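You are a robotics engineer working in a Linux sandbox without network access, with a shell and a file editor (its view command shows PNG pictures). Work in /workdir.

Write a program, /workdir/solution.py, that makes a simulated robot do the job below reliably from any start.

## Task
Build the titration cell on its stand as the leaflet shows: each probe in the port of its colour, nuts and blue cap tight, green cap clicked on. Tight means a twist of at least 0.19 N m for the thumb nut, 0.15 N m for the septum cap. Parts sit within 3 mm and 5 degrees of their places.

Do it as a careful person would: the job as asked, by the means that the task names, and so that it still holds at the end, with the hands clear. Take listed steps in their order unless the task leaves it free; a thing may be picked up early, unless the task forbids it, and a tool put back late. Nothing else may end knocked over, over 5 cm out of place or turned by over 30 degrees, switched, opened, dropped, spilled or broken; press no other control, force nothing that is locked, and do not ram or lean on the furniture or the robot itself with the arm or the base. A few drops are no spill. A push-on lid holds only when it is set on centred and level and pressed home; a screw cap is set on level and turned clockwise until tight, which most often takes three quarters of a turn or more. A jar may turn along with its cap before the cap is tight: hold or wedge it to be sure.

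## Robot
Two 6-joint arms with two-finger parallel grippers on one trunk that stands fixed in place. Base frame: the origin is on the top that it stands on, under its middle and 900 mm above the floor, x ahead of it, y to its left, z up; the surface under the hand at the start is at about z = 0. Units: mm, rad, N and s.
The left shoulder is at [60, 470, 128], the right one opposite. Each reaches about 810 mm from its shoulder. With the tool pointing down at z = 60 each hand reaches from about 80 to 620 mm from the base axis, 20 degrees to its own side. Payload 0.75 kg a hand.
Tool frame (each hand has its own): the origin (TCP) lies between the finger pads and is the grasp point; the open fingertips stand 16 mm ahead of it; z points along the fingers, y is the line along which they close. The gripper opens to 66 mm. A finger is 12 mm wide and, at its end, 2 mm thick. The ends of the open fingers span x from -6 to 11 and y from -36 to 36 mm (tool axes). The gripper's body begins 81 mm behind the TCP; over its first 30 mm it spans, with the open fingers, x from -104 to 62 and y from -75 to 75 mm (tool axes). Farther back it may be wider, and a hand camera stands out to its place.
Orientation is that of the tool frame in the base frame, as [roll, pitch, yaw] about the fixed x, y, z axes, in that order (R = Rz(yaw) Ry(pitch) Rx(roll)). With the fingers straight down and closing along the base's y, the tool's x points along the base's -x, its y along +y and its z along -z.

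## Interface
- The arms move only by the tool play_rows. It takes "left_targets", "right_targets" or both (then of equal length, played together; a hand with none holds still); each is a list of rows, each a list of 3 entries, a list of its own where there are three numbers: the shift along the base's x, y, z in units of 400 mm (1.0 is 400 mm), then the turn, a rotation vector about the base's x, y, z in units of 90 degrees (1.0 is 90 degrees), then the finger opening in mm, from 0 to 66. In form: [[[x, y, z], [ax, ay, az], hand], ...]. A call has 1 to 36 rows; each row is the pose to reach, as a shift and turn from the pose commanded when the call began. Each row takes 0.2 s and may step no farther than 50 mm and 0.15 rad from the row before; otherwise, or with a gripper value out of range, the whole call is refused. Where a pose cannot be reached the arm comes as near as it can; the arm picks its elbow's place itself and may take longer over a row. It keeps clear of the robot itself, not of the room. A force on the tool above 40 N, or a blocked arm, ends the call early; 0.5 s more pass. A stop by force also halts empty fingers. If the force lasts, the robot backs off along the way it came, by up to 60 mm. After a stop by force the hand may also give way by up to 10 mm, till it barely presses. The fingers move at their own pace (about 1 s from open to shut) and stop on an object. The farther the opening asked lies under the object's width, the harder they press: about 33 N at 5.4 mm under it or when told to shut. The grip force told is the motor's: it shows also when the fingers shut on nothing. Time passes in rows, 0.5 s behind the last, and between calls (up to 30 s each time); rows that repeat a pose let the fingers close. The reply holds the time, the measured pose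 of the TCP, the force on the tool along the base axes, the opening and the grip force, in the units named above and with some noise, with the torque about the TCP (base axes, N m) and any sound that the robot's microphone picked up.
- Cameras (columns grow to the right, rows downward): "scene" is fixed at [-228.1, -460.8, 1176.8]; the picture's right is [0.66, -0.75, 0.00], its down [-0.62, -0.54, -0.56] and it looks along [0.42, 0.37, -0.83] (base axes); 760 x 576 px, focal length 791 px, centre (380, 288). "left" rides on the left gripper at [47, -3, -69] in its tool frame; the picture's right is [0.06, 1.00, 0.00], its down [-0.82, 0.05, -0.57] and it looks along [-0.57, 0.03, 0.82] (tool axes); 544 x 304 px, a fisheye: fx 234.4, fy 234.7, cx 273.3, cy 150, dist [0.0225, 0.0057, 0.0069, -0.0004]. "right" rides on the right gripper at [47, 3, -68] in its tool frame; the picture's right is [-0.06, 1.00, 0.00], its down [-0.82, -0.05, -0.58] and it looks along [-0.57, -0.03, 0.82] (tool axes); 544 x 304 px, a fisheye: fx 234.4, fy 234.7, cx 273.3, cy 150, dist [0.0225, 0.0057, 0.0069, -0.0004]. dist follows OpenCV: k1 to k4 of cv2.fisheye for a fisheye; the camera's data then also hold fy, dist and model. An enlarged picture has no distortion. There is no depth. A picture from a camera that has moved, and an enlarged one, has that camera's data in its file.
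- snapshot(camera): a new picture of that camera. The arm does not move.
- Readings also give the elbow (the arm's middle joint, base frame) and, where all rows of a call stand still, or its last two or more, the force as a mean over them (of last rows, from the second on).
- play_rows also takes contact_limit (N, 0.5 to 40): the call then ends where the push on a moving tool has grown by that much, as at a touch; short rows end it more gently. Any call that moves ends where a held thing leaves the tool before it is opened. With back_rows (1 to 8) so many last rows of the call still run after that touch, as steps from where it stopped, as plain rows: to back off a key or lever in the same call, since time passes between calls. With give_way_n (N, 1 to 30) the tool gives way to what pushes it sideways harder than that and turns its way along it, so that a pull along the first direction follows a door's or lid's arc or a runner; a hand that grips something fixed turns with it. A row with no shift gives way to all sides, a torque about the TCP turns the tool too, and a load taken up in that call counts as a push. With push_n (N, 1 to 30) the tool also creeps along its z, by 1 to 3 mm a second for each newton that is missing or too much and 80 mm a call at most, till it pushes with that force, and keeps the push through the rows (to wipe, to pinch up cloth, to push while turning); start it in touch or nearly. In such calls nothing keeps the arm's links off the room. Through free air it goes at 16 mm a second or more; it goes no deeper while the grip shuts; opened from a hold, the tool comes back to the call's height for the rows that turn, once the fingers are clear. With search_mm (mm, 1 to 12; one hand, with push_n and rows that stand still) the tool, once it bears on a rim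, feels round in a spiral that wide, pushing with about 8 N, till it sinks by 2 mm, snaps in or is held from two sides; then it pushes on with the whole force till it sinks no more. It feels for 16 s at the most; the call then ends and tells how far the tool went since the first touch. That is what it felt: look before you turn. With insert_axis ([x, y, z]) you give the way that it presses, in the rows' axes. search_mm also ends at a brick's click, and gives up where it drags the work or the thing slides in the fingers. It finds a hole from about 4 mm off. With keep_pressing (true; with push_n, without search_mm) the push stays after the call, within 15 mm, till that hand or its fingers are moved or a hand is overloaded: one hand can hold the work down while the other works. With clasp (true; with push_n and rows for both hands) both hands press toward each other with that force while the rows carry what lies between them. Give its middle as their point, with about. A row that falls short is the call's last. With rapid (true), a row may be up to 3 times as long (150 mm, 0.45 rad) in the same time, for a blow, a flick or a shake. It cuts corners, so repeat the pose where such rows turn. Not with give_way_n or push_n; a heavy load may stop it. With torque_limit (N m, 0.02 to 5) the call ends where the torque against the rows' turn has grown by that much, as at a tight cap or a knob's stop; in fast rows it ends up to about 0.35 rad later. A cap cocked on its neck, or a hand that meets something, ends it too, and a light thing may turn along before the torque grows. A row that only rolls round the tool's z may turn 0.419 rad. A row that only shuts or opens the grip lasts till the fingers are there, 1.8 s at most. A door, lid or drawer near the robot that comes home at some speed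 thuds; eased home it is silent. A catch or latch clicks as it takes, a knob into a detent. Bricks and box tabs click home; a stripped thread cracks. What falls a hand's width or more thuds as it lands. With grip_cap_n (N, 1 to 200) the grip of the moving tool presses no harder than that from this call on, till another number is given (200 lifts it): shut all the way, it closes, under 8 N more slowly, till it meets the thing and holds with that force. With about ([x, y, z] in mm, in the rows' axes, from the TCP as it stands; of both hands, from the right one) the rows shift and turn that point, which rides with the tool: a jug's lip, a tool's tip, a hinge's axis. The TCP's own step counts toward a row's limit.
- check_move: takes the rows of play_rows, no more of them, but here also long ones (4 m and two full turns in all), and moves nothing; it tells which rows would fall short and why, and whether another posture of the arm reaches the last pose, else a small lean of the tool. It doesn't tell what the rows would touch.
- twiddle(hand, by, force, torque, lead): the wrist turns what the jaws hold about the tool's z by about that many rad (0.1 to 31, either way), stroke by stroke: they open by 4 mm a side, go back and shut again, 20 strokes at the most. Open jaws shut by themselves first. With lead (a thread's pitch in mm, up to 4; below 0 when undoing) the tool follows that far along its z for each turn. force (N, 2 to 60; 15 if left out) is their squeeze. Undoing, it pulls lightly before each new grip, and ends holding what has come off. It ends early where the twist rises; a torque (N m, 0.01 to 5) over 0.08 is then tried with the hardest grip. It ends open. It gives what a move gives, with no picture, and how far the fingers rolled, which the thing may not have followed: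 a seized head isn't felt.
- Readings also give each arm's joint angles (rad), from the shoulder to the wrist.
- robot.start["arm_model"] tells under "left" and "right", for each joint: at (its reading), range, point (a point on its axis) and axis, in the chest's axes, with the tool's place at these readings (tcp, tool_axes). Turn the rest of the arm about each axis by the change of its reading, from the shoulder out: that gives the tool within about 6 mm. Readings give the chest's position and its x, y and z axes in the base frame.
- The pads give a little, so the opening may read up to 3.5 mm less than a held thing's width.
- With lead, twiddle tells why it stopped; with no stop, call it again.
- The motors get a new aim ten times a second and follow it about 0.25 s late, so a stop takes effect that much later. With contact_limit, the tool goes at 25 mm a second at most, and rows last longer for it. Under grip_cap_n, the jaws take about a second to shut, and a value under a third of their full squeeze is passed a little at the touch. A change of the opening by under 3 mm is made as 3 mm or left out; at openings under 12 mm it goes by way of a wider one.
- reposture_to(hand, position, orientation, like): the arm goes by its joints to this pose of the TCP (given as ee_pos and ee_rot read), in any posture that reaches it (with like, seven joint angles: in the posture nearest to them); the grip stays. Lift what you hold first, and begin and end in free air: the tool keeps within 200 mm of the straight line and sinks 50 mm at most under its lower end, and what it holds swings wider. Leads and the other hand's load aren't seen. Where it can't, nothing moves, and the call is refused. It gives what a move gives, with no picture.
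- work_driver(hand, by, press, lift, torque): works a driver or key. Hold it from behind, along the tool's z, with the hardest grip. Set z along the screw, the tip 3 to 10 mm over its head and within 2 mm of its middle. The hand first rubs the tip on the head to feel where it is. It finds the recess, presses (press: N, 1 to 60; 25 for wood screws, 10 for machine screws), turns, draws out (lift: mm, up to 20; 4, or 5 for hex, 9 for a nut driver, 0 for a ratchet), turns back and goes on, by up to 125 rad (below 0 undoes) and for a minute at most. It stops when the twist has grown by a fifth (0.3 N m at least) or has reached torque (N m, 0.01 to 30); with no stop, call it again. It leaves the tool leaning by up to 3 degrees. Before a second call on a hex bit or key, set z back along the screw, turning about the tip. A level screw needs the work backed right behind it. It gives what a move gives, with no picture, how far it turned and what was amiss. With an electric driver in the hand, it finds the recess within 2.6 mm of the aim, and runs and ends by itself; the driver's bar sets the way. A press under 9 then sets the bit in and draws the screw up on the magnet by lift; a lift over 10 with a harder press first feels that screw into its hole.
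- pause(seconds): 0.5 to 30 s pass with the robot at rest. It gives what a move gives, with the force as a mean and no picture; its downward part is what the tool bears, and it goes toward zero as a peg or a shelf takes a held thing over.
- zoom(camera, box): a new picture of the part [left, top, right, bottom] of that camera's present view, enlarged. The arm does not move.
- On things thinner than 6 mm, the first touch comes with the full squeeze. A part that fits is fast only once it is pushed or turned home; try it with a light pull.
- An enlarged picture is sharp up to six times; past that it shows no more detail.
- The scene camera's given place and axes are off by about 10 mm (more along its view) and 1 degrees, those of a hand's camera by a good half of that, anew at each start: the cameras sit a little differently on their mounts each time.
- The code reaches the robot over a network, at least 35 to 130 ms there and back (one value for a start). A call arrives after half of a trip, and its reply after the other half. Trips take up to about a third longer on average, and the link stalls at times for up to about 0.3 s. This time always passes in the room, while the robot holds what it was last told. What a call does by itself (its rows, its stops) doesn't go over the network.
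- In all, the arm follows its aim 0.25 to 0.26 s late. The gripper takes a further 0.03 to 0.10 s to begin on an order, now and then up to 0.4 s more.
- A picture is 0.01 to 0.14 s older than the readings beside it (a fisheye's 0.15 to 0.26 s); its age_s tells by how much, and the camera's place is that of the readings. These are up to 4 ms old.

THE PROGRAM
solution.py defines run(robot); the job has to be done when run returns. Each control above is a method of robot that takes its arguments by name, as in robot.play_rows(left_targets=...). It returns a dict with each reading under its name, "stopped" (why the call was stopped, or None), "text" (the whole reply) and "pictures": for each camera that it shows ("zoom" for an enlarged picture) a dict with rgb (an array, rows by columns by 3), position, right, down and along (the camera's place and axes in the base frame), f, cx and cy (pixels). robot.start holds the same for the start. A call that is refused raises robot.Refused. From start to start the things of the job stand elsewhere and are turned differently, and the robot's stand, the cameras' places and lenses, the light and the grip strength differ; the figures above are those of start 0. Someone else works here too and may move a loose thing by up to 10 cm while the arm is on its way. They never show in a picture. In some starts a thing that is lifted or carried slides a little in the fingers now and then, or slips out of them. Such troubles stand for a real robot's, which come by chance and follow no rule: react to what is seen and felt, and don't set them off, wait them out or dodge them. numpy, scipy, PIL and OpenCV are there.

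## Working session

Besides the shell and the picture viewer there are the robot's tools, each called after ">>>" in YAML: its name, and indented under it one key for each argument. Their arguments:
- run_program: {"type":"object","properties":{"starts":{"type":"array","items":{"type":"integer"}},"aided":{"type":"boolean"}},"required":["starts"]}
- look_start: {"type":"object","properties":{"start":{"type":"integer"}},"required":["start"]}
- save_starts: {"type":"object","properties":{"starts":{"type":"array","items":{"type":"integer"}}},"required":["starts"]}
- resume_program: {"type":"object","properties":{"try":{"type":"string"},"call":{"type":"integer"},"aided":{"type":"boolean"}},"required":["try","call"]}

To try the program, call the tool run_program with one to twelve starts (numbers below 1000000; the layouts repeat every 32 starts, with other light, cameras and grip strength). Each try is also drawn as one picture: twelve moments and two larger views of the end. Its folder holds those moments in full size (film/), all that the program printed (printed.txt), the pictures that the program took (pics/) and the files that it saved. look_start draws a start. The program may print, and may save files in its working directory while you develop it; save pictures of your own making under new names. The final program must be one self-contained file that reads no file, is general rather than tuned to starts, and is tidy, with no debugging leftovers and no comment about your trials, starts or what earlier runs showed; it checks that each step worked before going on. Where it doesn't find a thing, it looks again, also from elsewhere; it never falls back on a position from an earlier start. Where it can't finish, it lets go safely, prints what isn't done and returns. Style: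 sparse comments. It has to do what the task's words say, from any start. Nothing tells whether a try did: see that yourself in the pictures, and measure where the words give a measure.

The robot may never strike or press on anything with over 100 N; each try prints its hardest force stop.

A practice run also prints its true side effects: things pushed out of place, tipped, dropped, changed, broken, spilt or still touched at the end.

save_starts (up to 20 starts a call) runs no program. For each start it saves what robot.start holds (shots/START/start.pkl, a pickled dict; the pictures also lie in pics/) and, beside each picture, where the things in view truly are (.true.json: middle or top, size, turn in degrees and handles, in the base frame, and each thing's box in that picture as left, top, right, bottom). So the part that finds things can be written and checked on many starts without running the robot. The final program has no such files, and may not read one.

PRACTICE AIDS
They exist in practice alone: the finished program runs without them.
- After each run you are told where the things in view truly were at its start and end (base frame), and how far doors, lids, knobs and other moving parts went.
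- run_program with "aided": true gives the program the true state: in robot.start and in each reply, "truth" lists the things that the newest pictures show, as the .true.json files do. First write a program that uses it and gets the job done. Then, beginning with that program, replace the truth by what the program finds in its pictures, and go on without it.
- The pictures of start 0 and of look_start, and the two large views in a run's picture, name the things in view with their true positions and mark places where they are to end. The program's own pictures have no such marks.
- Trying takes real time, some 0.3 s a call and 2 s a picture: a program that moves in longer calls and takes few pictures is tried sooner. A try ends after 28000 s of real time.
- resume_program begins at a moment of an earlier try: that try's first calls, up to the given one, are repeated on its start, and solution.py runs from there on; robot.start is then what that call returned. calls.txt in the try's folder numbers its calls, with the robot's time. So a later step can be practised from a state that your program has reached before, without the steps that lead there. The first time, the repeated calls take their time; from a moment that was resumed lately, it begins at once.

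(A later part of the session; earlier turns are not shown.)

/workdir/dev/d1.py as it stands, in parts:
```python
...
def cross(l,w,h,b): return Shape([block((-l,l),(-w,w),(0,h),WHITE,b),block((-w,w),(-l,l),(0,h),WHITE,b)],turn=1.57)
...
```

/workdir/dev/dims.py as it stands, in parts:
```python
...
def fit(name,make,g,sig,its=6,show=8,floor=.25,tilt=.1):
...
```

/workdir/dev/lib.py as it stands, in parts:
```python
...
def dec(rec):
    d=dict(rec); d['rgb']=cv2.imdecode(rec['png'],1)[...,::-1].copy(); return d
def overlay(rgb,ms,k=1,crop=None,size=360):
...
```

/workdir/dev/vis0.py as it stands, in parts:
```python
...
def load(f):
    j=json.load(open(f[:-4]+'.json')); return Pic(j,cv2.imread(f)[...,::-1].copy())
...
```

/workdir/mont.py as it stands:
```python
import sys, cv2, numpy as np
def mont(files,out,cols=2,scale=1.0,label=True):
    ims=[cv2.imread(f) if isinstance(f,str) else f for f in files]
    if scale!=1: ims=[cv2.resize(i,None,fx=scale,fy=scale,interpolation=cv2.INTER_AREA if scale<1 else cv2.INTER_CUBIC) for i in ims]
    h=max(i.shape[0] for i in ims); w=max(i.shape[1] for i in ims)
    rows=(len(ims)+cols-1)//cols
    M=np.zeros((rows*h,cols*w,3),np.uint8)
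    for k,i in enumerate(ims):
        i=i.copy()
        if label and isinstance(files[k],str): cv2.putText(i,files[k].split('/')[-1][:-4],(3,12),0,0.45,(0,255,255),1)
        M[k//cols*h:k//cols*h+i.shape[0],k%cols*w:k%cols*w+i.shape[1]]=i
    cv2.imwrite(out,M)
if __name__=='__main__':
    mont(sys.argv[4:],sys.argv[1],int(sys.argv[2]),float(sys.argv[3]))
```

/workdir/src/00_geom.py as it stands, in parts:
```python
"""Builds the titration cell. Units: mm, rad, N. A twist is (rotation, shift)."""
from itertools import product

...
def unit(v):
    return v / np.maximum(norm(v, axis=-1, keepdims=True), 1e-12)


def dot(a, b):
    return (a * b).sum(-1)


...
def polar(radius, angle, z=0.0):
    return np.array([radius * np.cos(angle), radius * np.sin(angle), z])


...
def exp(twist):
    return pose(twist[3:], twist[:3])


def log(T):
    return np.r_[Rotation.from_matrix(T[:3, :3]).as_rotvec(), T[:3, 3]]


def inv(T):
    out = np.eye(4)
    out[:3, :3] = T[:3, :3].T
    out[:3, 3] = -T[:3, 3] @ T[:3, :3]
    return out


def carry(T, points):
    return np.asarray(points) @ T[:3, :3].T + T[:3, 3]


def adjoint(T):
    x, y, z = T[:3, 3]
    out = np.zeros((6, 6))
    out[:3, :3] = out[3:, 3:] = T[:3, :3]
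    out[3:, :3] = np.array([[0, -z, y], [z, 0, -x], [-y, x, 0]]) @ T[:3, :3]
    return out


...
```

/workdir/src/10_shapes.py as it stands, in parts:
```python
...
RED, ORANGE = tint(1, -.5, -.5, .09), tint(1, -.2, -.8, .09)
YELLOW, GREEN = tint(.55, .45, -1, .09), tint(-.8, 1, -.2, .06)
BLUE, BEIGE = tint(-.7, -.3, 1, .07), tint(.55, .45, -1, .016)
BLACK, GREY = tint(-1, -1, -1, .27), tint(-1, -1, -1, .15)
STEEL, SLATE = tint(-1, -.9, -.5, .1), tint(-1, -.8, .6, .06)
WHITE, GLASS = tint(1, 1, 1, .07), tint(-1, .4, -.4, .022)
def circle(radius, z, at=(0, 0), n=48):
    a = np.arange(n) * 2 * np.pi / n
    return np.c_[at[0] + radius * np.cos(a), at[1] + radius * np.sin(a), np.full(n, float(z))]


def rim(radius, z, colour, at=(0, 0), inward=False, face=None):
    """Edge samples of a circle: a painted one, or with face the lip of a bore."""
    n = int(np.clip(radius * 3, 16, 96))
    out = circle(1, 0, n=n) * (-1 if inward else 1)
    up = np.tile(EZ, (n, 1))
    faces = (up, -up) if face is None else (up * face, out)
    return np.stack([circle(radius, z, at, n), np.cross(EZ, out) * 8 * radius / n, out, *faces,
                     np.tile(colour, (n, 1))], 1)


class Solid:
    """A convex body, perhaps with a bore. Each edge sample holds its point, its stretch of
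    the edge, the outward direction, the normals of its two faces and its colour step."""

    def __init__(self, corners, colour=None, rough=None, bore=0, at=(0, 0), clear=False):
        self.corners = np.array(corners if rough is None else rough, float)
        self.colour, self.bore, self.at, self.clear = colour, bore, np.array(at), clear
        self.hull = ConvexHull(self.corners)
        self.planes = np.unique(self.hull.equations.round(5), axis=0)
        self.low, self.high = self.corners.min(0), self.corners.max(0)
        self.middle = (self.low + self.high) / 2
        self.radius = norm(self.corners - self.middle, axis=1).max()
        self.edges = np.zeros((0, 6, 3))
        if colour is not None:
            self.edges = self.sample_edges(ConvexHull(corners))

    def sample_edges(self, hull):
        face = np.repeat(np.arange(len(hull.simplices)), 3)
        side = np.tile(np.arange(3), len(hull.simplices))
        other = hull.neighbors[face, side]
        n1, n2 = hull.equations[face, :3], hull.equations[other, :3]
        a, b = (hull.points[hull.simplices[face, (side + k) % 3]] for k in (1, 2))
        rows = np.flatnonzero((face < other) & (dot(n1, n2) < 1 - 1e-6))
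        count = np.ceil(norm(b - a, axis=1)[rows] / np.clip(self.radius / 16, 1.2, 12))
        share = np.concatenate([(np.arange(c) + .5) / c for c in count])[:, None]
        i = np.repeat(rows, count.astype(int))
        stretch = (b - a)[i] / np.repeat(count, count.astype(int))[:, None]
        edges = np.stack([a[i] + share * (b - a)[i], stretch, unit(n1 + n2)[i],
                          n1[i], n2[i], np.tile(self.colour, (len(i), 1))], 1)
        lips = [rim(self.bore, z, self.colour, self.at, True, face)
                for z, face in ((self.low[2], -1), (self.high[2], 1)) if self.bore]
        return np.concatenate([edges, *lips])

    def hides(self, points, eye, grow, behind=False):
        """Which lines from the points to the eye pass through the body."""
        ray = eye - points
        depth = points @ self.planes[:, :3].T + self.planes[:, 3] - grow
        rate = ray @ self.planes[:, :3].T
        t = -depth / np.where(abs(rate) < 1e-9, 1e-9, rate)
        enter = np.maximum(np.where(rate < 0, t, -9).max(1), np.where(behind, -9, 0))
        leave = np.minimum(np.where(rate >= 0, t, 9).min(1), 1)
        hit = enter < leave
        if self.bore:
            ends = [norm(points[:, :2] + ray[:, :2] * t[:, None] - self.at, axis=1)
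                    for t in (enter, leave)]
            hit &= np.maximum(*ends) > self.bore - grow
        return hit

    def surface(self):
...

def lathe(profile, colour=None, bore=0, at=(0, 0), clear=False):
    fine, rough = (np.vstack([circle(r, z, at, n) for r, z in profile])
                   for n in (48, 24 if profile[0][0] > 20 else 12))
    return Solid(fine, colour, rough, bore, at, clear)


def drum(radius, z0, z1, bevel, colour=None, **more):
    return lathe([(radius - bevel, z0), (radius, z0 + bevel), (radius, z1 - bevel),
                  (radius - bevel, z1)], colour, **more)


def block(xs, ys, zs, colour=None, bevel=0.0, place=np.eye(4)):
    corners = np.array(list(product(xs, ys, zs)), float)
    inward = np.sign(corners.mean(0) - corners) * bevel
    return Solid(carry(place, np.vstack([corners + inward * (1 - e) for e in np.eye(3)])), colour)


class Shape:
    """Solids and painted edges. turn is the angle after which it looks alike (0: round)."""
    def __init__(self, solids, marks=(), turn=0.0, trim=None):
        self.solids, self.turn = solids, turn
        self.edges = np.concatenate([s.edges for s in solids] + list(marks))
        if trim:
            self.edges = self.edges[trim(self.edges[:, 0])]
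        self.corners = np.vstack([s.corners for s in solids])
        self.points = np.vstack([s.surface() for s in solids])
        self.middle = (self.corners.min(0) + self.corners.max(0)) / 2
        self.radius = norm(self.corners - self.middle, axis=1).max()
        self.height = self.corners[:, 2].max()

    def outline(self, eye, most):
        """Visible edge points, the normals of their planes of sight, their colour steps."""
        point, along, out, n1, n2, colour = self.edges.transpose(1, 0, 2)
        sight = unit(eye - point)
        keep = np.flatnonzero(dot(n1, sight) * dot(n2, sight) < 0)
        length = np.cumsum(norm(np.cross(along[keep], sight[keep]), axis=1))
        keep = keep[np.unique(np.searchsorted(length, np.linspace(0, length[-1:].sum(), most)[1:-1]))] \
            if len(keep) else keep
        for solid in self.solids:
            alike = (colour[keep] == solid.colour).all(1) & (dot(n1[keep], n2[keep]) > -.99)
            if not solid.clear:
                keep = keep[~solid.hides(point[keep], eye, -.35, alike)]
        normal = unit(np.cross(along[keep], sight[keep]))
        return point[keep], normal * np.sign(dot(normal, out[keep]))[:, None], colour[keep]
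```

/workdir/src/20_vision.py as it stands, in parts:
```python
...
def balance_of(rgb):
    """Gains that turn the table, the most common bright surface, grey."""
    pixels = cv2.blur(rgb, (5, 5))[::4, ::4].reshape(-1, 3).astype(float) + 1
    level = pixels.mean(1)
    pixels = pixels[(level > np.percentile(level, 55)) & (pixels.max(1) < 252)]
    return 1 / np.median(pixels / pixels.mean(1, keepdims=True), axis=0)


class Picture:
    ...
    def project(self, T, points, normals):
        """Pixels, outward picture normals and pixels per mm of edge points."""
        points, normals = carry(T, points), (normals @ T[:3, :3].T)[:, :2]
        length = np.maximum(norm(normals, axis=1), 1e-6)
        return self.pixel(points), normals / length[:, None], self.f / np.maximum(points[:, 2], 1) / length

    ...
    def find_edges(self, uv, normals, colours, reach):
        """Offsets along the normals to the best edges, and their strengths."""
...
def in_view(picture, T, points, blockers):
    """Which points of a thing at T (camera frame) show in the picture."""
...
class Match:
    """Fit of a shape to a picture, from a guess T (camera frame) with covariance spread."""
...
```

View /workdir/tmp/a.png

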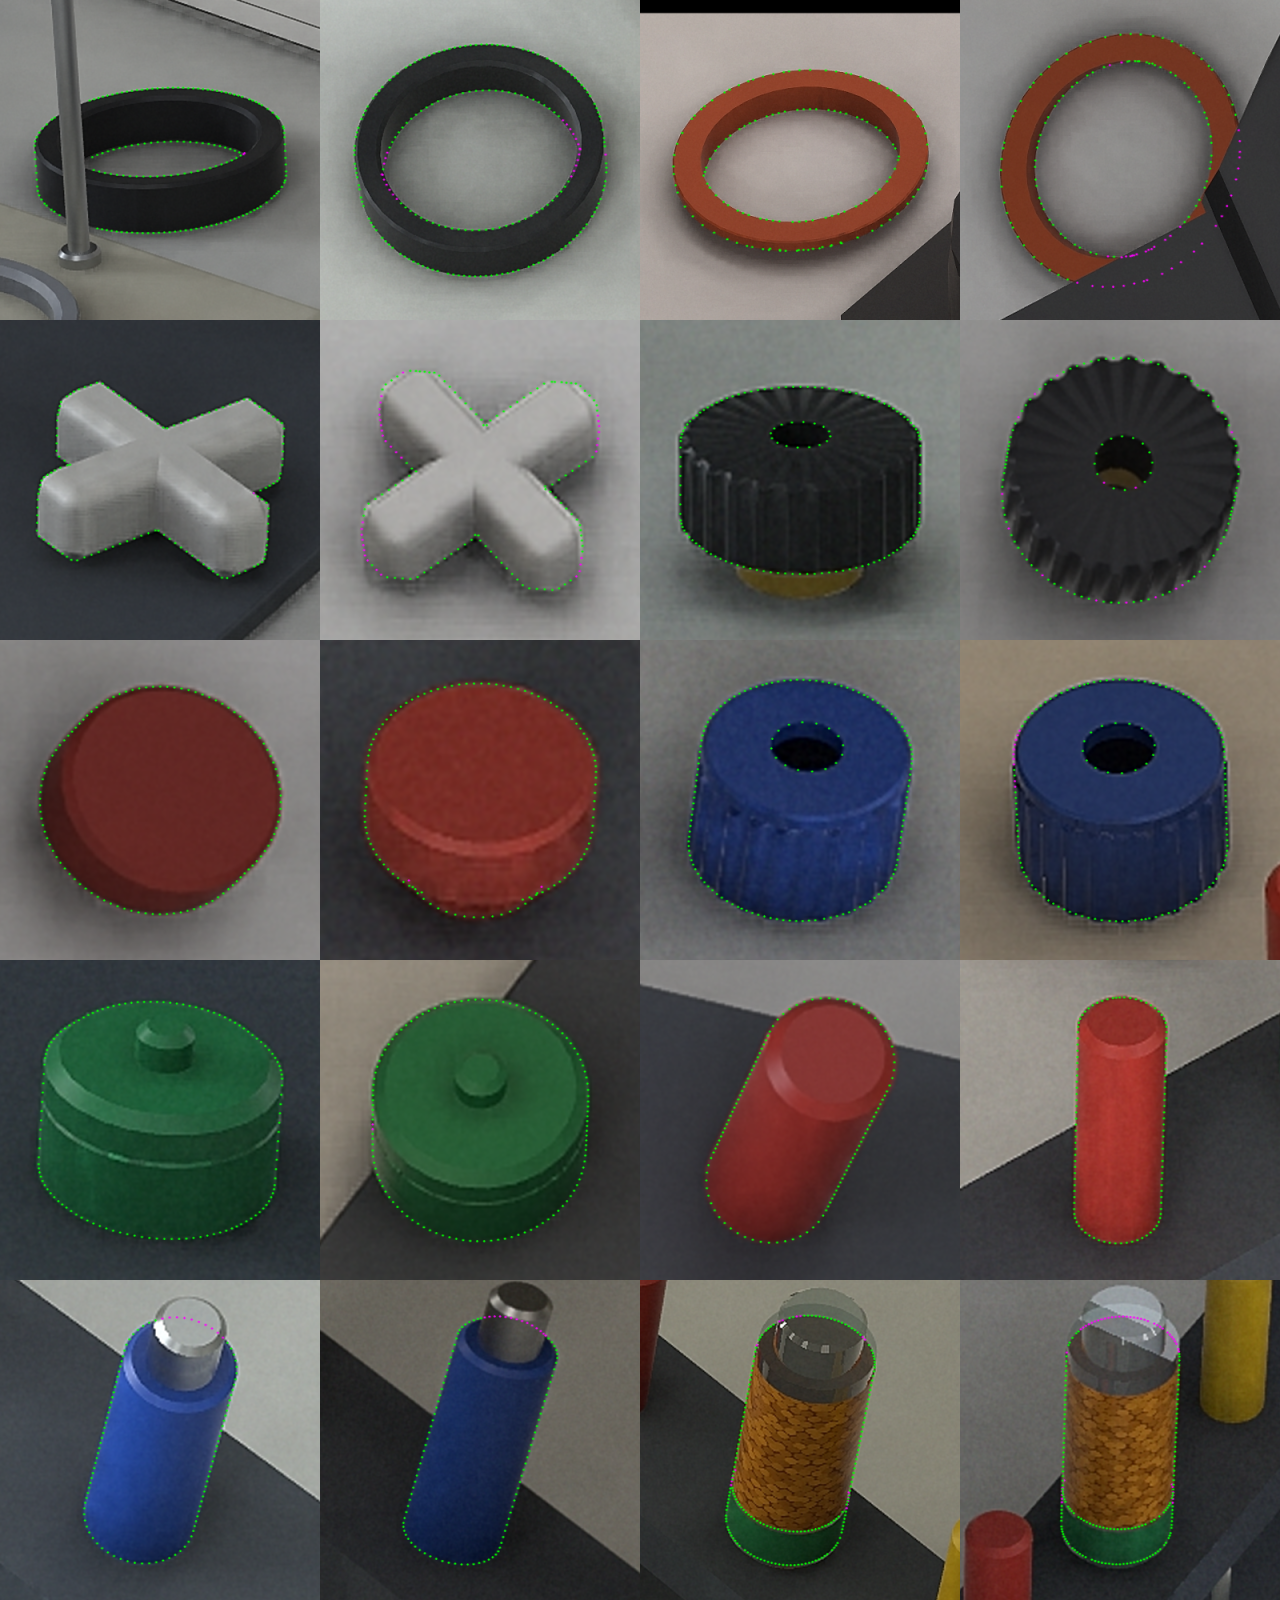

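```bash
cd /workdir/src; python3 - <<'E'
s=open('10_shapes.py').read()
a=s.index('def rim('); b=s.index('class Solid')
s=s[:a]+'''def rim(radius, z, colour, at=(0, 0), out=(1, 0), faces=((0, 1), (0, -1))):
    """Edge samples of a circle, by default a painted one. Directions are (outward, upward)."""
    n = int(np.clip(radius * 3, 16, 96))
    radial = circle(1, 0, n=n)
    out, n1, n2 = (unit(radial * r + EZ * up) for r, up in (out, *faces))
    return np.stack([circle(radius, z, at, n), np.cross(EZ, radial) * 8 * radius / n, out, n1, n2,
                     np.tile(colour, (n, 1))], 1)


'''+s[b:]
s=s.replace('''bore=0, at=(0, 0), clear=False):
        self.corners''','''bore=0, lip=0, at=(0, 0), clear=False):
        self.corners''')
s=s.replace('''            self.edges = self.sample_edges(ConvexHull(corners))
''','''            self.edges = np.concatenate([self.sample_edges(ConvexHull(corners)), *self.lips(lip)])
''')
a=s.index('        edges = np.stack([a[i]'); b=s.index('    def hides')
s=s[:a]+'''        return np.stack([a[i] + share * (b - a)[i], stretch, unit(n1 + n2)[i],
                         n1[i], n2[i], np.tile(self.colour, (len(i), 1))], 1)

    def lips(self, lip):
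        """The edges at both ends of the bore, the upper one bevelled by lip."""
        top = self.high[2]
        corners = [(0, self.low[2], (0, -1), (-1, 0)), (0, top - lip, (-1, 0), (-1, 1)),
                   (lip, top, (-1, 1), (0, 1))] if self.bore else []
        return [rim(self.bore + wider, z, self.colour, self.at, np.add(*faces), faces)
                for wider, z, *faces in corners]

'''+s[b:]
s=s.replace('''def lathe(profile, colour=None, bore=0, at=(0, 0), clear=False):''','''def lathe(profile, colour=None, at=(0, 0), **more):''')
s=s.replace("    return Solid(fine, colour, rough, bore, at, clear)","    return Solid(fine, colour, rough, at=at, **more)")
s=s.replace('''            hit &= np.maximum(*ends) > self.bore - grow''','''            hit &= np.maximum(*ends) > self.bore - grow + (grow < 0) * .6''')
open('10_shapes.py','w').write(s)
E
cat > 15_parts.py <<'E'
# ---------------------------------------------------------------- the parts

DECK, ROD_TOP, PLATE = 35.6, 153.0, 14.5
RODS = [polar(66, a * DEG)[:2] for a in (90, 210, 330)]
PORTS = {name: polar(30, a * DEG)[:2] for name, a in
         (("electrode", 45), ("drying tube", 135), ("dosing tip", 225), ("drain tube", 315))}
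SLOTS = {"drain tube": (-75, 80, 8), "drying tube": (-25, 80, 61),
         "dosing tip": (25, 80, 8), "electrode": (75, 80, 8)}


def stand_shape():
    solids = [block((-80, 80), (-85, 85), (0, DECK), BEIGE, 3.5),
              lathe([(46.1, DECK), (46.1, DECK + 5.6)], SLATE, bore=39.3, lip=1.5)]
    solids += [lathe([(3, DECK), (3, ROD_TOP - 2), (1.8, ROD_TOP)], STEEL, at) for at in RODS]
    return Shape(solids, turn=2 * np.pi)


def head_shape():
    plan = np.array([carry(rot(a * DEG * EZ), [x, y, 0])[:2] for a in (0, 120, 240)
                     for x, y in ((3.2, 77.6), (-3.2, 77.6), (8.6, 74.4), (-8.6, 74.4), (0, -53))])
    plate = Solid([(x, y, z) for x, y in plan for z in (0, PLATE)], GREY)
    marks = []
    for at, colour, inner in zip(PORTS.values(), (BLUE, GREEN, YELLOW, RED), (7.5, 8.5, 6, 6)):
        marks += [rim(inner + 4, PLATE, colour, at), rim(inner, PLATE, colour, at, (-1, 0))]
    return Shape([plate, drum(10.5, PLATE - 1, 32, .8)], marks, 2 * np.pi)


def rack_shape():
    legs = [block((x - 3, x + 3), (62, 98), (4, 62), GREY) for x in (-99, 99)]
    return Shape([block((-125, 125), (-110, 110), (0, 4), GREY),
                  block((-102, 102), (62, 98), (62, 74), GREY, 1), *legs], turn=2 * np.pi)


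def tube_probe(colour):
    return Shape([lathe([(7.05, 66), (7.05, 108.5), (5.55, 110)], colour), drum(2, 0, 66, .5)])


def drying_tube_shape():
    solids = [lathe([(12.1, 16), (12.1, 26.3)], GREEN), lathe([(12.1, 26.3), (12.1, 61)], ORANGE),
              drum(12, 60.8, 67, .1), drum(9, 67, 80, .5, clear=True), drum(6.5, 0, 16, .5, clear=True)]
    return Shape(solids, [rim(12.1, z, colour, out=(0, 1), faces=((1, 0), (-1, 0)))
                          for z, colour in ((26.3, GREEN), (60.5, ORANGE))])


SHAPES = {
    "stand": stand_shape(),
    "rack": rack_shape(),
    "head": head_shape(),
    "seal ring": Shape([drum(50, 7, 12, .6, ORANGE, bore=39), drum(42.6, 0, 7, .6, ORANGE, bore=39)]),
    "centring ring": Shape([drum(38.8, 0, 16, 1, BLACK, bore=30.5, lip=2)]),
    "glass": Shape([lathe([(29.2, 19), (47.2, 40), (47.2, 81.3)], GLASS, clear=True),
                    lathe([(29.2, 0), (29.2, 19)], GLASS, clear=True)]),
    "blue cap": Shape([drum(15.65, 0, 21.2, 1, BLUE)], [rim(5.4, 21.2, BLACK)]),
    "green cap": Shape([lathe([(12, 0), (12.4, .5), (12.4, 13.3), (10.6, 15.1)], GREEN),
                        drum(3, 15, 19, .8, GREEN)]),
    "septum": Shape([drum(9.7, 6.1, 14, .7, RED), drum(6.1, 0, 6.1, 1.1, RED)]),
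    "nut": Shape([drum(13.2, 6, 17, .85, BLACK), drum(7, 0, 6, .3)], [rim(3.3, 17, BLACK)]),
    "cross": Shape([block((-19, 19), (-5, 5), (0, 12), WHITE, 3),
                    block((-5, 5), (-19, 19), (0, 12), WHITE, 3)], turn=np.pi / 2),
    "drain tube": tube_probe(RED),
    "dosing tip": tube_probe(YELLOW),
    "electrode": Shape([lathe([(8, 66), (8, 107), (6.9, 108.1)], BLUE), drum(4.8, 108, 118, .8),
                        drum(5, 0, 66, .5, clear=True)]),
    "drying tube": drying_tube_shape(),
}


E
cat > ../dev/d2.py <<'E'
from dims import *
import dims
def stand(deck,bev,ro,ri,zr,lip,rr,rod):
    s=[block((-80,80),(-85,85),(0,deck),BEIGE,bev),lathe([(ro,deck),(ro,zr)],SLATE,bore=ri,lip=lip)]
    s+=[lathe([(rod,deck),(rod,151),(rod-1.2,153)],STEEL,at=polar(rr,a*DEG)[:2]) for a in (90,210,330)]
    return Shape(s,turn=6.28)
def ring(r,ri,b,lip): return Shape([drum(r,0,16,b,BLACK,bore=ri,lip=lip)])
def dry(r,z0,z1,z2):
    solids = [lathe([(r, z0), (r, z1)], GREEN), lathe([(r, z1), (r, z2+.5)], ORANGE),drum(12, z2+.3, 67, .1)]
    return Shape(solids, [rim(r, z, colour, out=(0, 1), faces=((1, 0), (-1, 0))) for z, colour in ((z1+.05, GREEN), (z2, ORANGE))])
ims=fit('stand',stand,[35.6,3.5,46.1,39.3,41.2,1.5,66,3],[3]*8,show=2)+fit('centring ring',ring,[38.8,30.5,1,2],[2]*4,show=2)+fit('drying tube',dry,[12.1,16,26.3,60.5],[1,2,2,3],show=4)
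mont(ims,'../tmp/a.png',4)
E
cd ../dev; python3 d2.py; cat m1.py
```

```text
stand [35.78  3.66 46.22 39.2  41.93  2.27 66.17  2.93] +- [0.15 0.1  0.05 0.06 0.13 0.32 0.03 0.02]
  scores [0.9  0.86 0.86 0.81 0.79 0.78 0.76 0.76 0.75 0.73 0.72 0.7  0.69 0.69 0.61 0.16]
centring ring [38.83 31.22  1.03  0.67] +- [0.03 0.03 0.05 0.07]
  scores [0.98 0.97 0.95 0.94 0.93 0.92 0.91 0.9  0.9  0.89 0.89 0.88 0.84 0.81 0.57 0.14]
drying tube [12.16 16.19 26.83 62.87] +- [0.01 0.29 0.29 0.31]
  scores [0.8  0.8  0.78 0.78 0.78 0.77 0.76 0.76 0.75 0.75 0.75 0.74 0.7  0.69 0.07 0.07]
from vis0 import *
from scipy.optimize import least_squares
np.set_printoptions(precision=1)
def ray(p,u): return p.T[:3,3],unit(p.T[:3,:3]@np.r_[(np.array(u)-p.c)/p.f,1])
def tri(*a):
    A=np.zeros((3,3));b=np.zeros(3)
    for p,u in a:
        o,d=ray(p,u); M=np.eye(3)-np.outer(d,d); A+=M;b+=M@o
    return np.linalg.solve(A,b)
def bp(p,u,z):
    o,d=ray(p,u); return o+d*(z-o[2])/d[2]
S={s:load(f'../shots/{s}/pics/000_scene.png') for s in range(20)}
print('mast base top',tri((S[0],(272,438)),(S[1],(461,312)),(S[2],(240,438))))
print('joint',tri((S[0],(62,325)),(S[1],(655,262))),'head',tri((S[0],(55,205)),(S[1],(668,195))))
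print('base L',np.array([bp(S[1],u,15) for u in [(268,468),(272,507),(303,537),(343,525),(366,489),(357,450),(323,432),(388,497),(408,522),(402,550),(381,561),(340,520)]]).round()[:,:2].tolist())
z=load('../runs/003_start2/pics/001_zoom.png')
a=bp(z,(108,326),1);b=bp(z,(459,569),1); print(a,b,np.linalg.norm(a-b))
u=unit(a-b); o,d=ray(z,(628,220)); t=((b-o)@u)/(d@u); c=o+t*d; print('top',c,np.linalg.norm(c-b),np.degrees(np.arctan2(np.linalg.norm((c-b)[:2]),c[2])),'foot',bp(z,(597,444),1),np.linalg.norm(bp(z,(597,444),1)-b))
v=unit(c-b); W=np.linalg.norm(a-b);H=np.linalg.norm(c-b)
U,V=np.meshgrid(np.arange(0,W,.5),np.arange(H,0,-.5)); X=a+U[...,None]*-u+V[...,None]*v
uv=z.px(ap(inv(z.T),X)).astype(np.float32); im=cv2.remap(z.rgb[...,::-1],uv[...,0],uv[...,1],1)
cv2.imwrite('../tmp/a.png',np.clip(im*1.45,0,255).astype(np.uint8)); print(im.shape)
z=load('../runs/003_start2/pics/008_zoom.png')
o=bp(z,(310,245),74); print(np.array([bp(z,u,74)-o for u in [(83,160),(140,84),(680,375),(626,460),(183,170),(440,310),(572,385)]]),bp(z,(697,479),4)-o)
```

View /workdir/tmp/a.png

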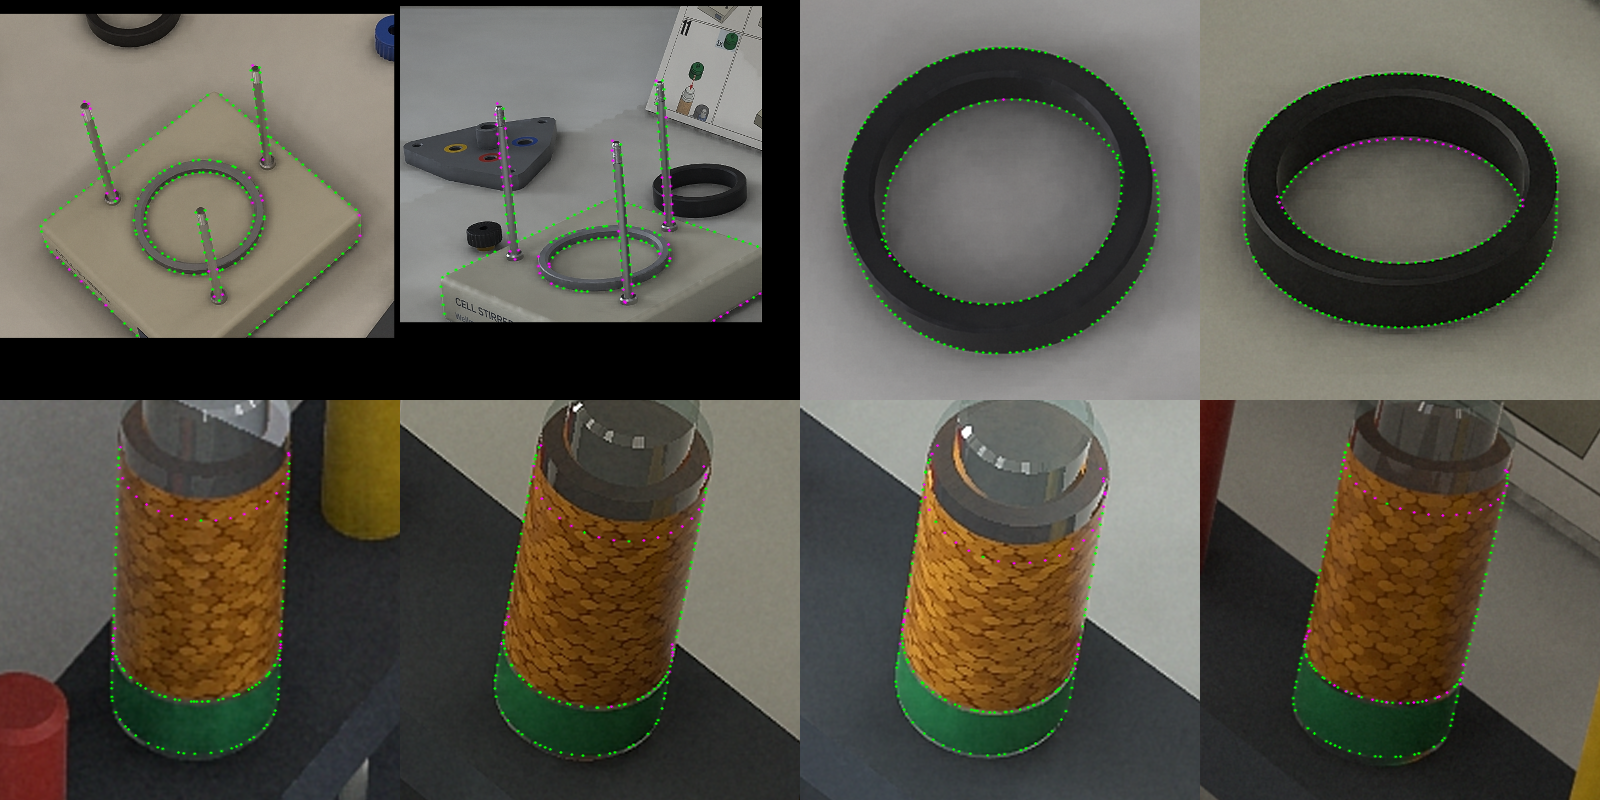

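```bash
cd /workdir/src; python3 - <<'E'
s=open('10_shapes.py').read()
a=s.index('    def lips('); b=s.index('    def hides')
s=s[:a]+'''    def lips(self, bevels):
        """The edges of the bore's bevels at its lower and upper end."""
        return [rim(self.bore + wider, z, self.colour, self.at, np.add(*faces), faces)
                for end, up, bevel in zip((self.low[2], self.high[2]), (-1, 1), bevels) if self.bore
                for wider, z, *faces in ((0, end - up * bevel, (-1, 0), (-1, up)),
                                         (bevel, end, (-1, up), (0, up)))]

'''+s[b:]
s=s.replace("lip=0, at","lip=(0, 0), at")
open('10_shapes.py','w').write(s)
s=open('15_parts.py').read()
s=s.replace("35.6, 153.0, 14.5","36.0, 153.0, 14.4").replace("lathe([(46.1, DECK), (46.1, DECK + 5.6)], SLATE, bore=39.3, lip=1.5)","lathe([(46.2, DECK), (46.2, DECK + 6)], SLATE, bore=39.2, lip=(0, 2))").replace("BEIGE, 3.5","BEIGE, 3.8").replace("bore=30.5, lip=2","bore=30, lip=(2, 2)")
open('15_parts.py','w').write(s)
E
cat > ../dev/d2.py <<'E'
from dims import *
import dims
def ring(r,ri,b,lip,l2): return Shape([drum(r,0,16,b,BLACK,bore=ri,lip=(lip,l2))])
def dry(r,z0,z1,z2,z3,rn,z4):
    solids = [lathe([(r, z0), (r, z1)], GREEN), lathe([(r, z1), (r, z2+.5)], ORANGE),lathe([(12, z2+.3),(12,z3)],GLASS),lathe([(rn,z3),(rn,z4)],GLASS)]
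    return Shape(solids, [rim(r, z, colour, out=(0, 1), faces=((1, 0), (-1, 0))) for z, colour in ((z1+.05, GREEN), (z2, ORANGE))])
ims=fit('centring ring',ring,[38.8,30,1,2,2],[2]*5,show=2)+fit('drying tube',dry,[12.1,16,26.5,67,74,9,85],[1,2,2,3,4,1,5],show=6,its=8)
mont(ims,'../tmp/a.png',4)
E
cd ../dev; python3 d2.py
```

```text
centring ring [38.8  30.65  0.95  1.45  1.43] +- [0.02 0.04 0.04 0.09 0.09]
  scores [1.   1.   1.   1.   0.99 0.99 0.99 0.98 0.98 0.98 0.97 0.97 0.97 0.96 0.67 0.18]
drying tube [12.12 16.25 26.73 66.99 71.17  8.67 84.57] +- [0.02 0.29 0.29 0.28 0.29 0.06 0.34]
  scores [0.84 0.84 0.83 0.82 0.81 0.8  0.8  0.79 0.79 0.78 0.78 0.77 0.77 0.73 0.16 0.14]
```

View /workdir/tmp/a.png

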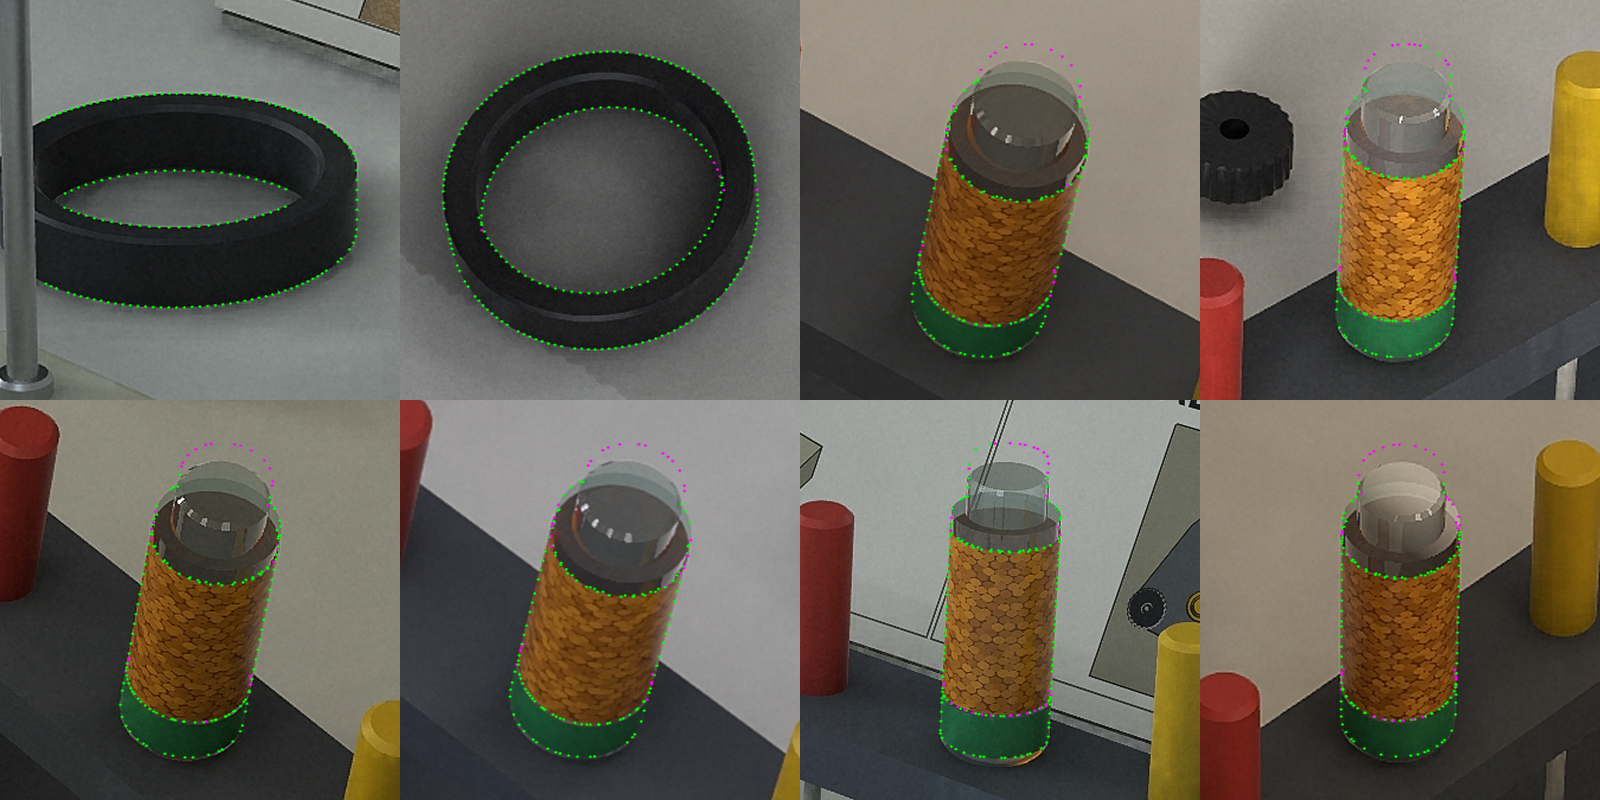

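```bash
cd /workdir/src; python3 - <<'E'
s=open('15_parts.py').read()
a=s.index('def drying_tube_shape'); b=s.index('SHAPES = {')
s=s[:a]+'''def drying_tube_shape():
    solids = [lathe([(12.1, 16.2), (12.1, 26.7)], GREEN), lathe([(12.1, 26.7), (12.1, 67)], ORANGE),
              drum(12, 66.8, 71, .1), drum(8.7, 71, 80, .5, clear=True), drum(6.5, 0, 16, .5, clear=True)]
    return Shape(solids, [rim(12.1, z, colour, out=(0, 1), faces=((1, 0), (-1, 0)))
                          for z, colour in ((26.7, GREEN), (66.9, ORANGE))])


'''+s[b:]
s=s.replace("bore=30, lip=(2, 2)","bore=30.65, lip=(1.45, 1.45)")
open('15_parts.py','w').write(s)
s=open('10_shapes.py').read()
s=s.replace("        self.points = np.vstack([s.surface() for s in solids])\n","")
s=s.replace('''    def outline(self''','''    @cached_property
    def points(self):
        return np.vstack([s.surface() for s in self.solids])

    def outline(self''')
open('10_shapes.py','w').write(s)
s=open('00_geom.py').read()
s=s.replace("from itertools import product","from functools import cached_property\nfrom itertools import product")
open('00_geom.py','w').write(s)
E
cat > ../dev/d3.py <<'E'
from lib import *
from scipy.spatial import cKDTree
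def fingers(w,xa,y0,y1,xi0,yi0,xi1,yi1,xo1,yo1,tw):
    c=np.array([(xa,y0+tw,16),(6,y0,16),(xa,y1,16),(6,y1,16),(xi0,yi0,-30),(xi1,yi1,-30),(xi0,yo1,-30),(xo1,yo1,-30)])+[0,w/2,0]
    return Shape([Solid(c*(1,s,1),BLACK) for s in (1,-1)],trim=lambda p:p[:,2]>-22)
g=np.array([-6,-.5,1.5,-20,3,19,3,19,20,0.]); g0=g.copy(); sig=np.array([2,2,2,5,5,5,5,5,5,.01])
sets=[]
for s in (5,6,14,18):
    D=pickle.load(open(f'../runs/006_start{s}/log.pkl','rb'))
    for h in ('left','right'):
        L=[]
        for r in D[h]:
            d=dec(r); p=Picture(d,balance_of(dec(D[h][0])['rgb'])); Tt=np.eye(4); Tt[:3,:3]=r['R']; Tt[:3,3]=r['p']
            L.append((d['rgb'],p,r['width']))
        sets.append(dict(s=s,h=h,L=L,N=inv(Tt)@p.stated,x=np.zeros(6)))
S0=np.r_[[.009]*3,4,4,4]
for it in range(14):
    A=np.diag(1/sig**2); b=(g0-g)/sig**2; ims=[];sc=[]
    cache={}
    for e in sets:
        H=np.diag(1/S0**2); hb=-e['x']/S0**2; K=np.zeros((6,len(g))); T=inv(e['N']@exp(e['x'])); Ad=-adjoint(inv(T))
        if it==0:
            for k in range(3):
                T=inv(e['N']@exp(e['x'])); Ad=-adjoint(inv(T))
                m=Match(e['L'][0][1],fingers(e['L'][0][2],*g),T,Ad@np.diag(S0**2/(1+3*k))@Ad.T,[]); e['x']=log(inv(e['N'])@inv(m.T))
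            continue
        for i,(rgb,p,w) in enumerate(e['L']):
            sh=fingers(w,*g); pts,nm,col=sh.outline(inv(T)[:3,3],200); ok=in_view(p,T,pts,[]); pts,nm,col=pts[ok],nm[ok],col[ok]
            uv,n,scale=p.project(T,pts,nm); J=(np.c_[np.cross(pts,nm),nm]*scale[:,None])@Ad
            reach=max(2,25*.7**it)*p.f/300; off,st=p.find_edges(uv,n,col,reach)
            G=np.array([dot((t:=cKDTree(fingers(w,*(g+v*.004)).edges[:,0])).data[t.query(pts)[1]]-pts,nm)/.004 for v in np.eye(len(g))]).T.clip(-3,3)*scale[:,None]
            wt=np.clip(st,0,1)*(st>.3)/(1+(off/(reach*.5))**2)*24/len(uv)/(reach/4)**2
            H+=J.T@(J*wt[:,None]); hb+=J.T@(wt*off); K+=J.T@(G*wt[:,None]); A+=G.T@(G*wt[:,None]); b+=G.T@(wt*off)
            sc.append(np.median(abs(off/scale)))
            if it==13 and e['s']==6 and e['h']=='left' and i in(0,1,4,5,8,9):
                m=Match(p,sh,T,np.eye(6)*1e-9,[]); ims.append(overlay(rgb,[m]))
        e['H'],e['hb'],e['K']=H,hb,K; A-=K.T@np.linalg.solve(H,K); b-=K.T@np.linalg.solve(H,hb)
    if it==0: continue
    dg=np.linalg.solve(A,b); g+=dg
    for e in sets: e['x']=e['x']+np.linalg.solve(e['H'],e['hb']-e['K']@dg)
    if it%3==1: print(g,np.median(sc),np.max(sc))
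print(np.sqrt(np.diag(np.linalg.inv(A))))
for e in sets: print(e['s'],e['h'],np.degrees(e['x'][:3]),e['N'][:3,:3]@e['x'][3:],e['N'][:3,3],[w for _,_,w in e['L'][::2]])
mont(ims,'../tmp/a.png',3,.85)
E
cd ../dev; time python3 d3.py
```

```text
[ -3.33  -1.27   2.16 -16.7    2.2   19.     3.    16.77  22.5   -0.  ] 1.3149453270549492 3.161212744592036
[ -4.13  -0.29   0.76 -18.3    3.38  19.03   1.47  15.92  19.37  -0.  ] 0.167953403565276 0.41840449072334973
[ -4.21  -0.15   0.53 -20.9    4.63  18.56  -3.64  15.98  19.27   0.  ] 0.07019472409388021 0.20564270843268873
[ -4.23  -0.15   0.43 -20.97   4.65  19.06  -2.64  15.87  19.46   0.  ] 0.05728390693548521 0.17037419091936346
[ -4.26  -0.14   0.39 -20.85   4.59  14.75  -1.53  15.85  19.48   0.  ] 0.05138094827560589 0.17965385129216938
[0.04 0.02 0.06 0.2  0.04 1.09 0.11 0.15 0.11 0.01]
5 left [-0.4   0.17 -0.48] [-9.33 -2.44  7.67] [ 47.94  -2.75 -68.48] [66.0, 50.0, 29.9, 15.0, 0.0]
5 right [-0.66 -0.09  0.4 ] [-7.31 -0.79  6.51] [ 47.54   2.03 -68.28] [66.0, 50.0, 29.9, 15.0, 0.0]
6 left [ 0.27  0.34 -0.11] [-10.73  -3.52   8.4 ] [ 48.3   -2.44 -68.97] [66.0, 50.0, 30.0, 15.0, 0.0]
6 right [-0.18 -0.25  0.03] [-8.13  1.04  4.39] [ 47.8    2.19 -68.  ] [66.0, 50.0, 30.0, 15.0, 0.0]
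14 left [ 0.06 -0.75 -0.26] [-0.34  1.67  3.54] [ 45.89  -3.18 -69.08] [65.9, 50.0, 29.9, 15.1, 0.0]
14 right [-0.24 -0.05 -0.33] [-7.21 -1.65  1.69] [ 46.35   3.69 -68.23] [65.9, 50.0, 29.9, 15.1, 0.0]
18 left [-0.08 -0.26 -0.42] [-9.1  -0.81  8.12] [ 48.05  -2.31 -69.13] [66.0, 50.0, 30.0, 15.0, 0.0]
18 right [-0.84 -0.26  0.05] [-9.49  0.39  2.99] [ 47.61   2.29 -68.23] [66.0, 50.0, 30.0, 15.0, 0.0]
real	0m14.416s
user	0m13.870s
sys	0m0.374s
```

View /workdir/tmp/a.png

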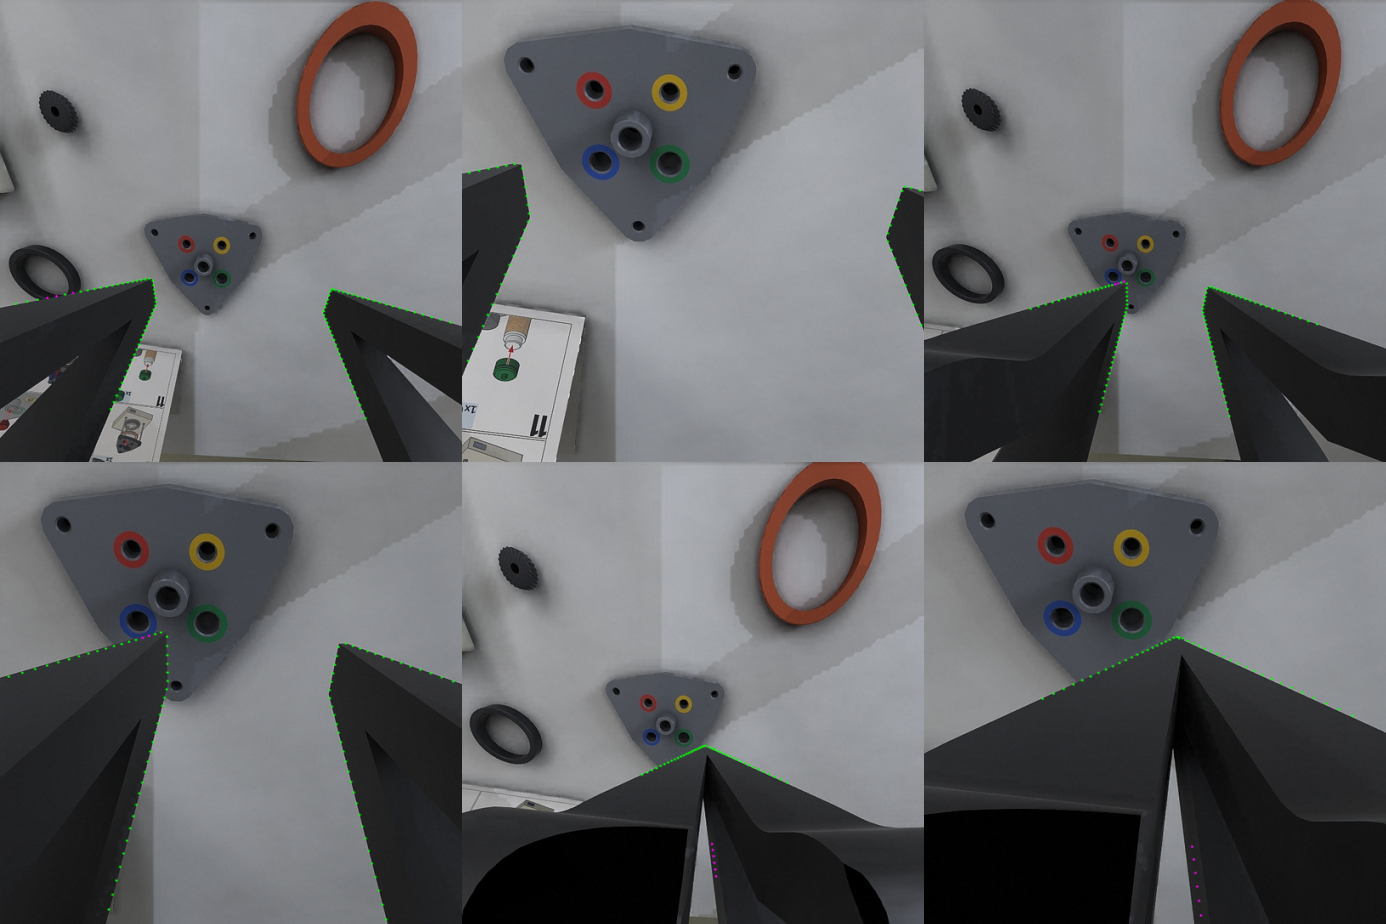

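```bash
cd /workdir/dev; python3 - <<'E'
s=open('d3.py').read()
a=s.index('def fingers'); b=s.index('sets=[]')
s=s[:a]+'''def fingers(w,xa,y0,y1,xi0,yi,xo,yo):
    c=np.array([(x,y,16) for x in (xa,8.6) for y in (y0,y1)]+[(x,y,-30) for x in (xi0,xo) for y in (yi,yo)])+[0,w/2,0]
    return Shape([Solid(c*(1,s,1),BLACK) for s in (1,-1)],trim=lambda p:p[:,2]>-22)
g=np.array([-1.7,-.14,.4,-18.3,4.6,18.45,19.5]); g0=g.copy(); sig=np.array([2,2,2,5,5,5,5])
'''+s[b:]
s=s.replace("S0=np.r_[[.009]*3,4,4,4]","S0=np.r_[[.009]*3,4,4,8]").replace("np.linalg.solve(A,b); g+=dg","np.linalg.solve(A,b)*(it>3); g+=dg")
open('d3.py','w').write(s)
E
python3 d3.py | cut -c1-100
```

```text
[ -1.7   -0.14   0.4  -18.3    4.6   18.45  19.5 ] 0.07379815532456624 3.519229699391991
[ -1.54  -0.27   0.66 -17.21   4.01  18.22  19.88] 0.06670492971905524 0.7360330592674182
[ -1.52  -0.12   0.97 -17.17   4.13  18.56  19.31] 0.08801908283968748 0.4524858544502043
[ -1.49  -0.12   1.07 -18.19   4.6   18.42  19.71] 0.04375062080830951 0.45036637849986083
[ -1.49  -0.12   1.08 -18.24   4.62  18.39  19.79] 0.04287309621554959 0.44209802537608955
[0.04 0.02 0.06 0.19 0.04 0.15 0.13]
5 left [-0.32  0.3  -0.48] [-6.69 -2.63  7.6 ] [ 47.94  -2.75 -68.48] [66.0, 50.0, 29.9, 15.0, 0.0]
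5 right [-0.53 -0.28  0.41] [-4.71 -0.49  6.36] [ 47.54   2.03 -68.28] [66.0, 50.0, 29.9, 15.0, 0.0]
6 left [ 0.37  0.47 -0.1 ] [-8.11 -3.71  8.33] [ 48.3   -2.44 -68.97] [66.0, 50.0, 30.0, 15.0, 0.0]
6 right [-0.07 -0.43  0.04] [-5.53  1.31  4.27] [ 47.8    2.19 -68.  ] [66.0, 50.0, 30.0, 15.0, 0.0]
14 left [ 0.22 -0.51 -0.28] [2.25 1.27 3.36] [ 45.89  -3.18 -69.08] [65.9, 50.0, 29.9, 15.1, 0.0]
14 right [-0.11 -0.23 -0.33] [-4.64 -1.36  1.53] [ 46.35   3.69 -68.23] [65.9, 50.0, 29.9, 15.1, 0.0
18 left [ 0.02 -0.1  -0.42] [-6.48 -1.06  8.03] [ 48.05  -2.31 -69.13] [66.0, 50.0, 30.0, 15.0, 0.0]
18 right [-0.71 -0.44  0.05] [-6.91  0.69  2.84] [ 47.61   2.29 -68.23] [66.0, 50.0, 30.0, 15.0, 0.0
```

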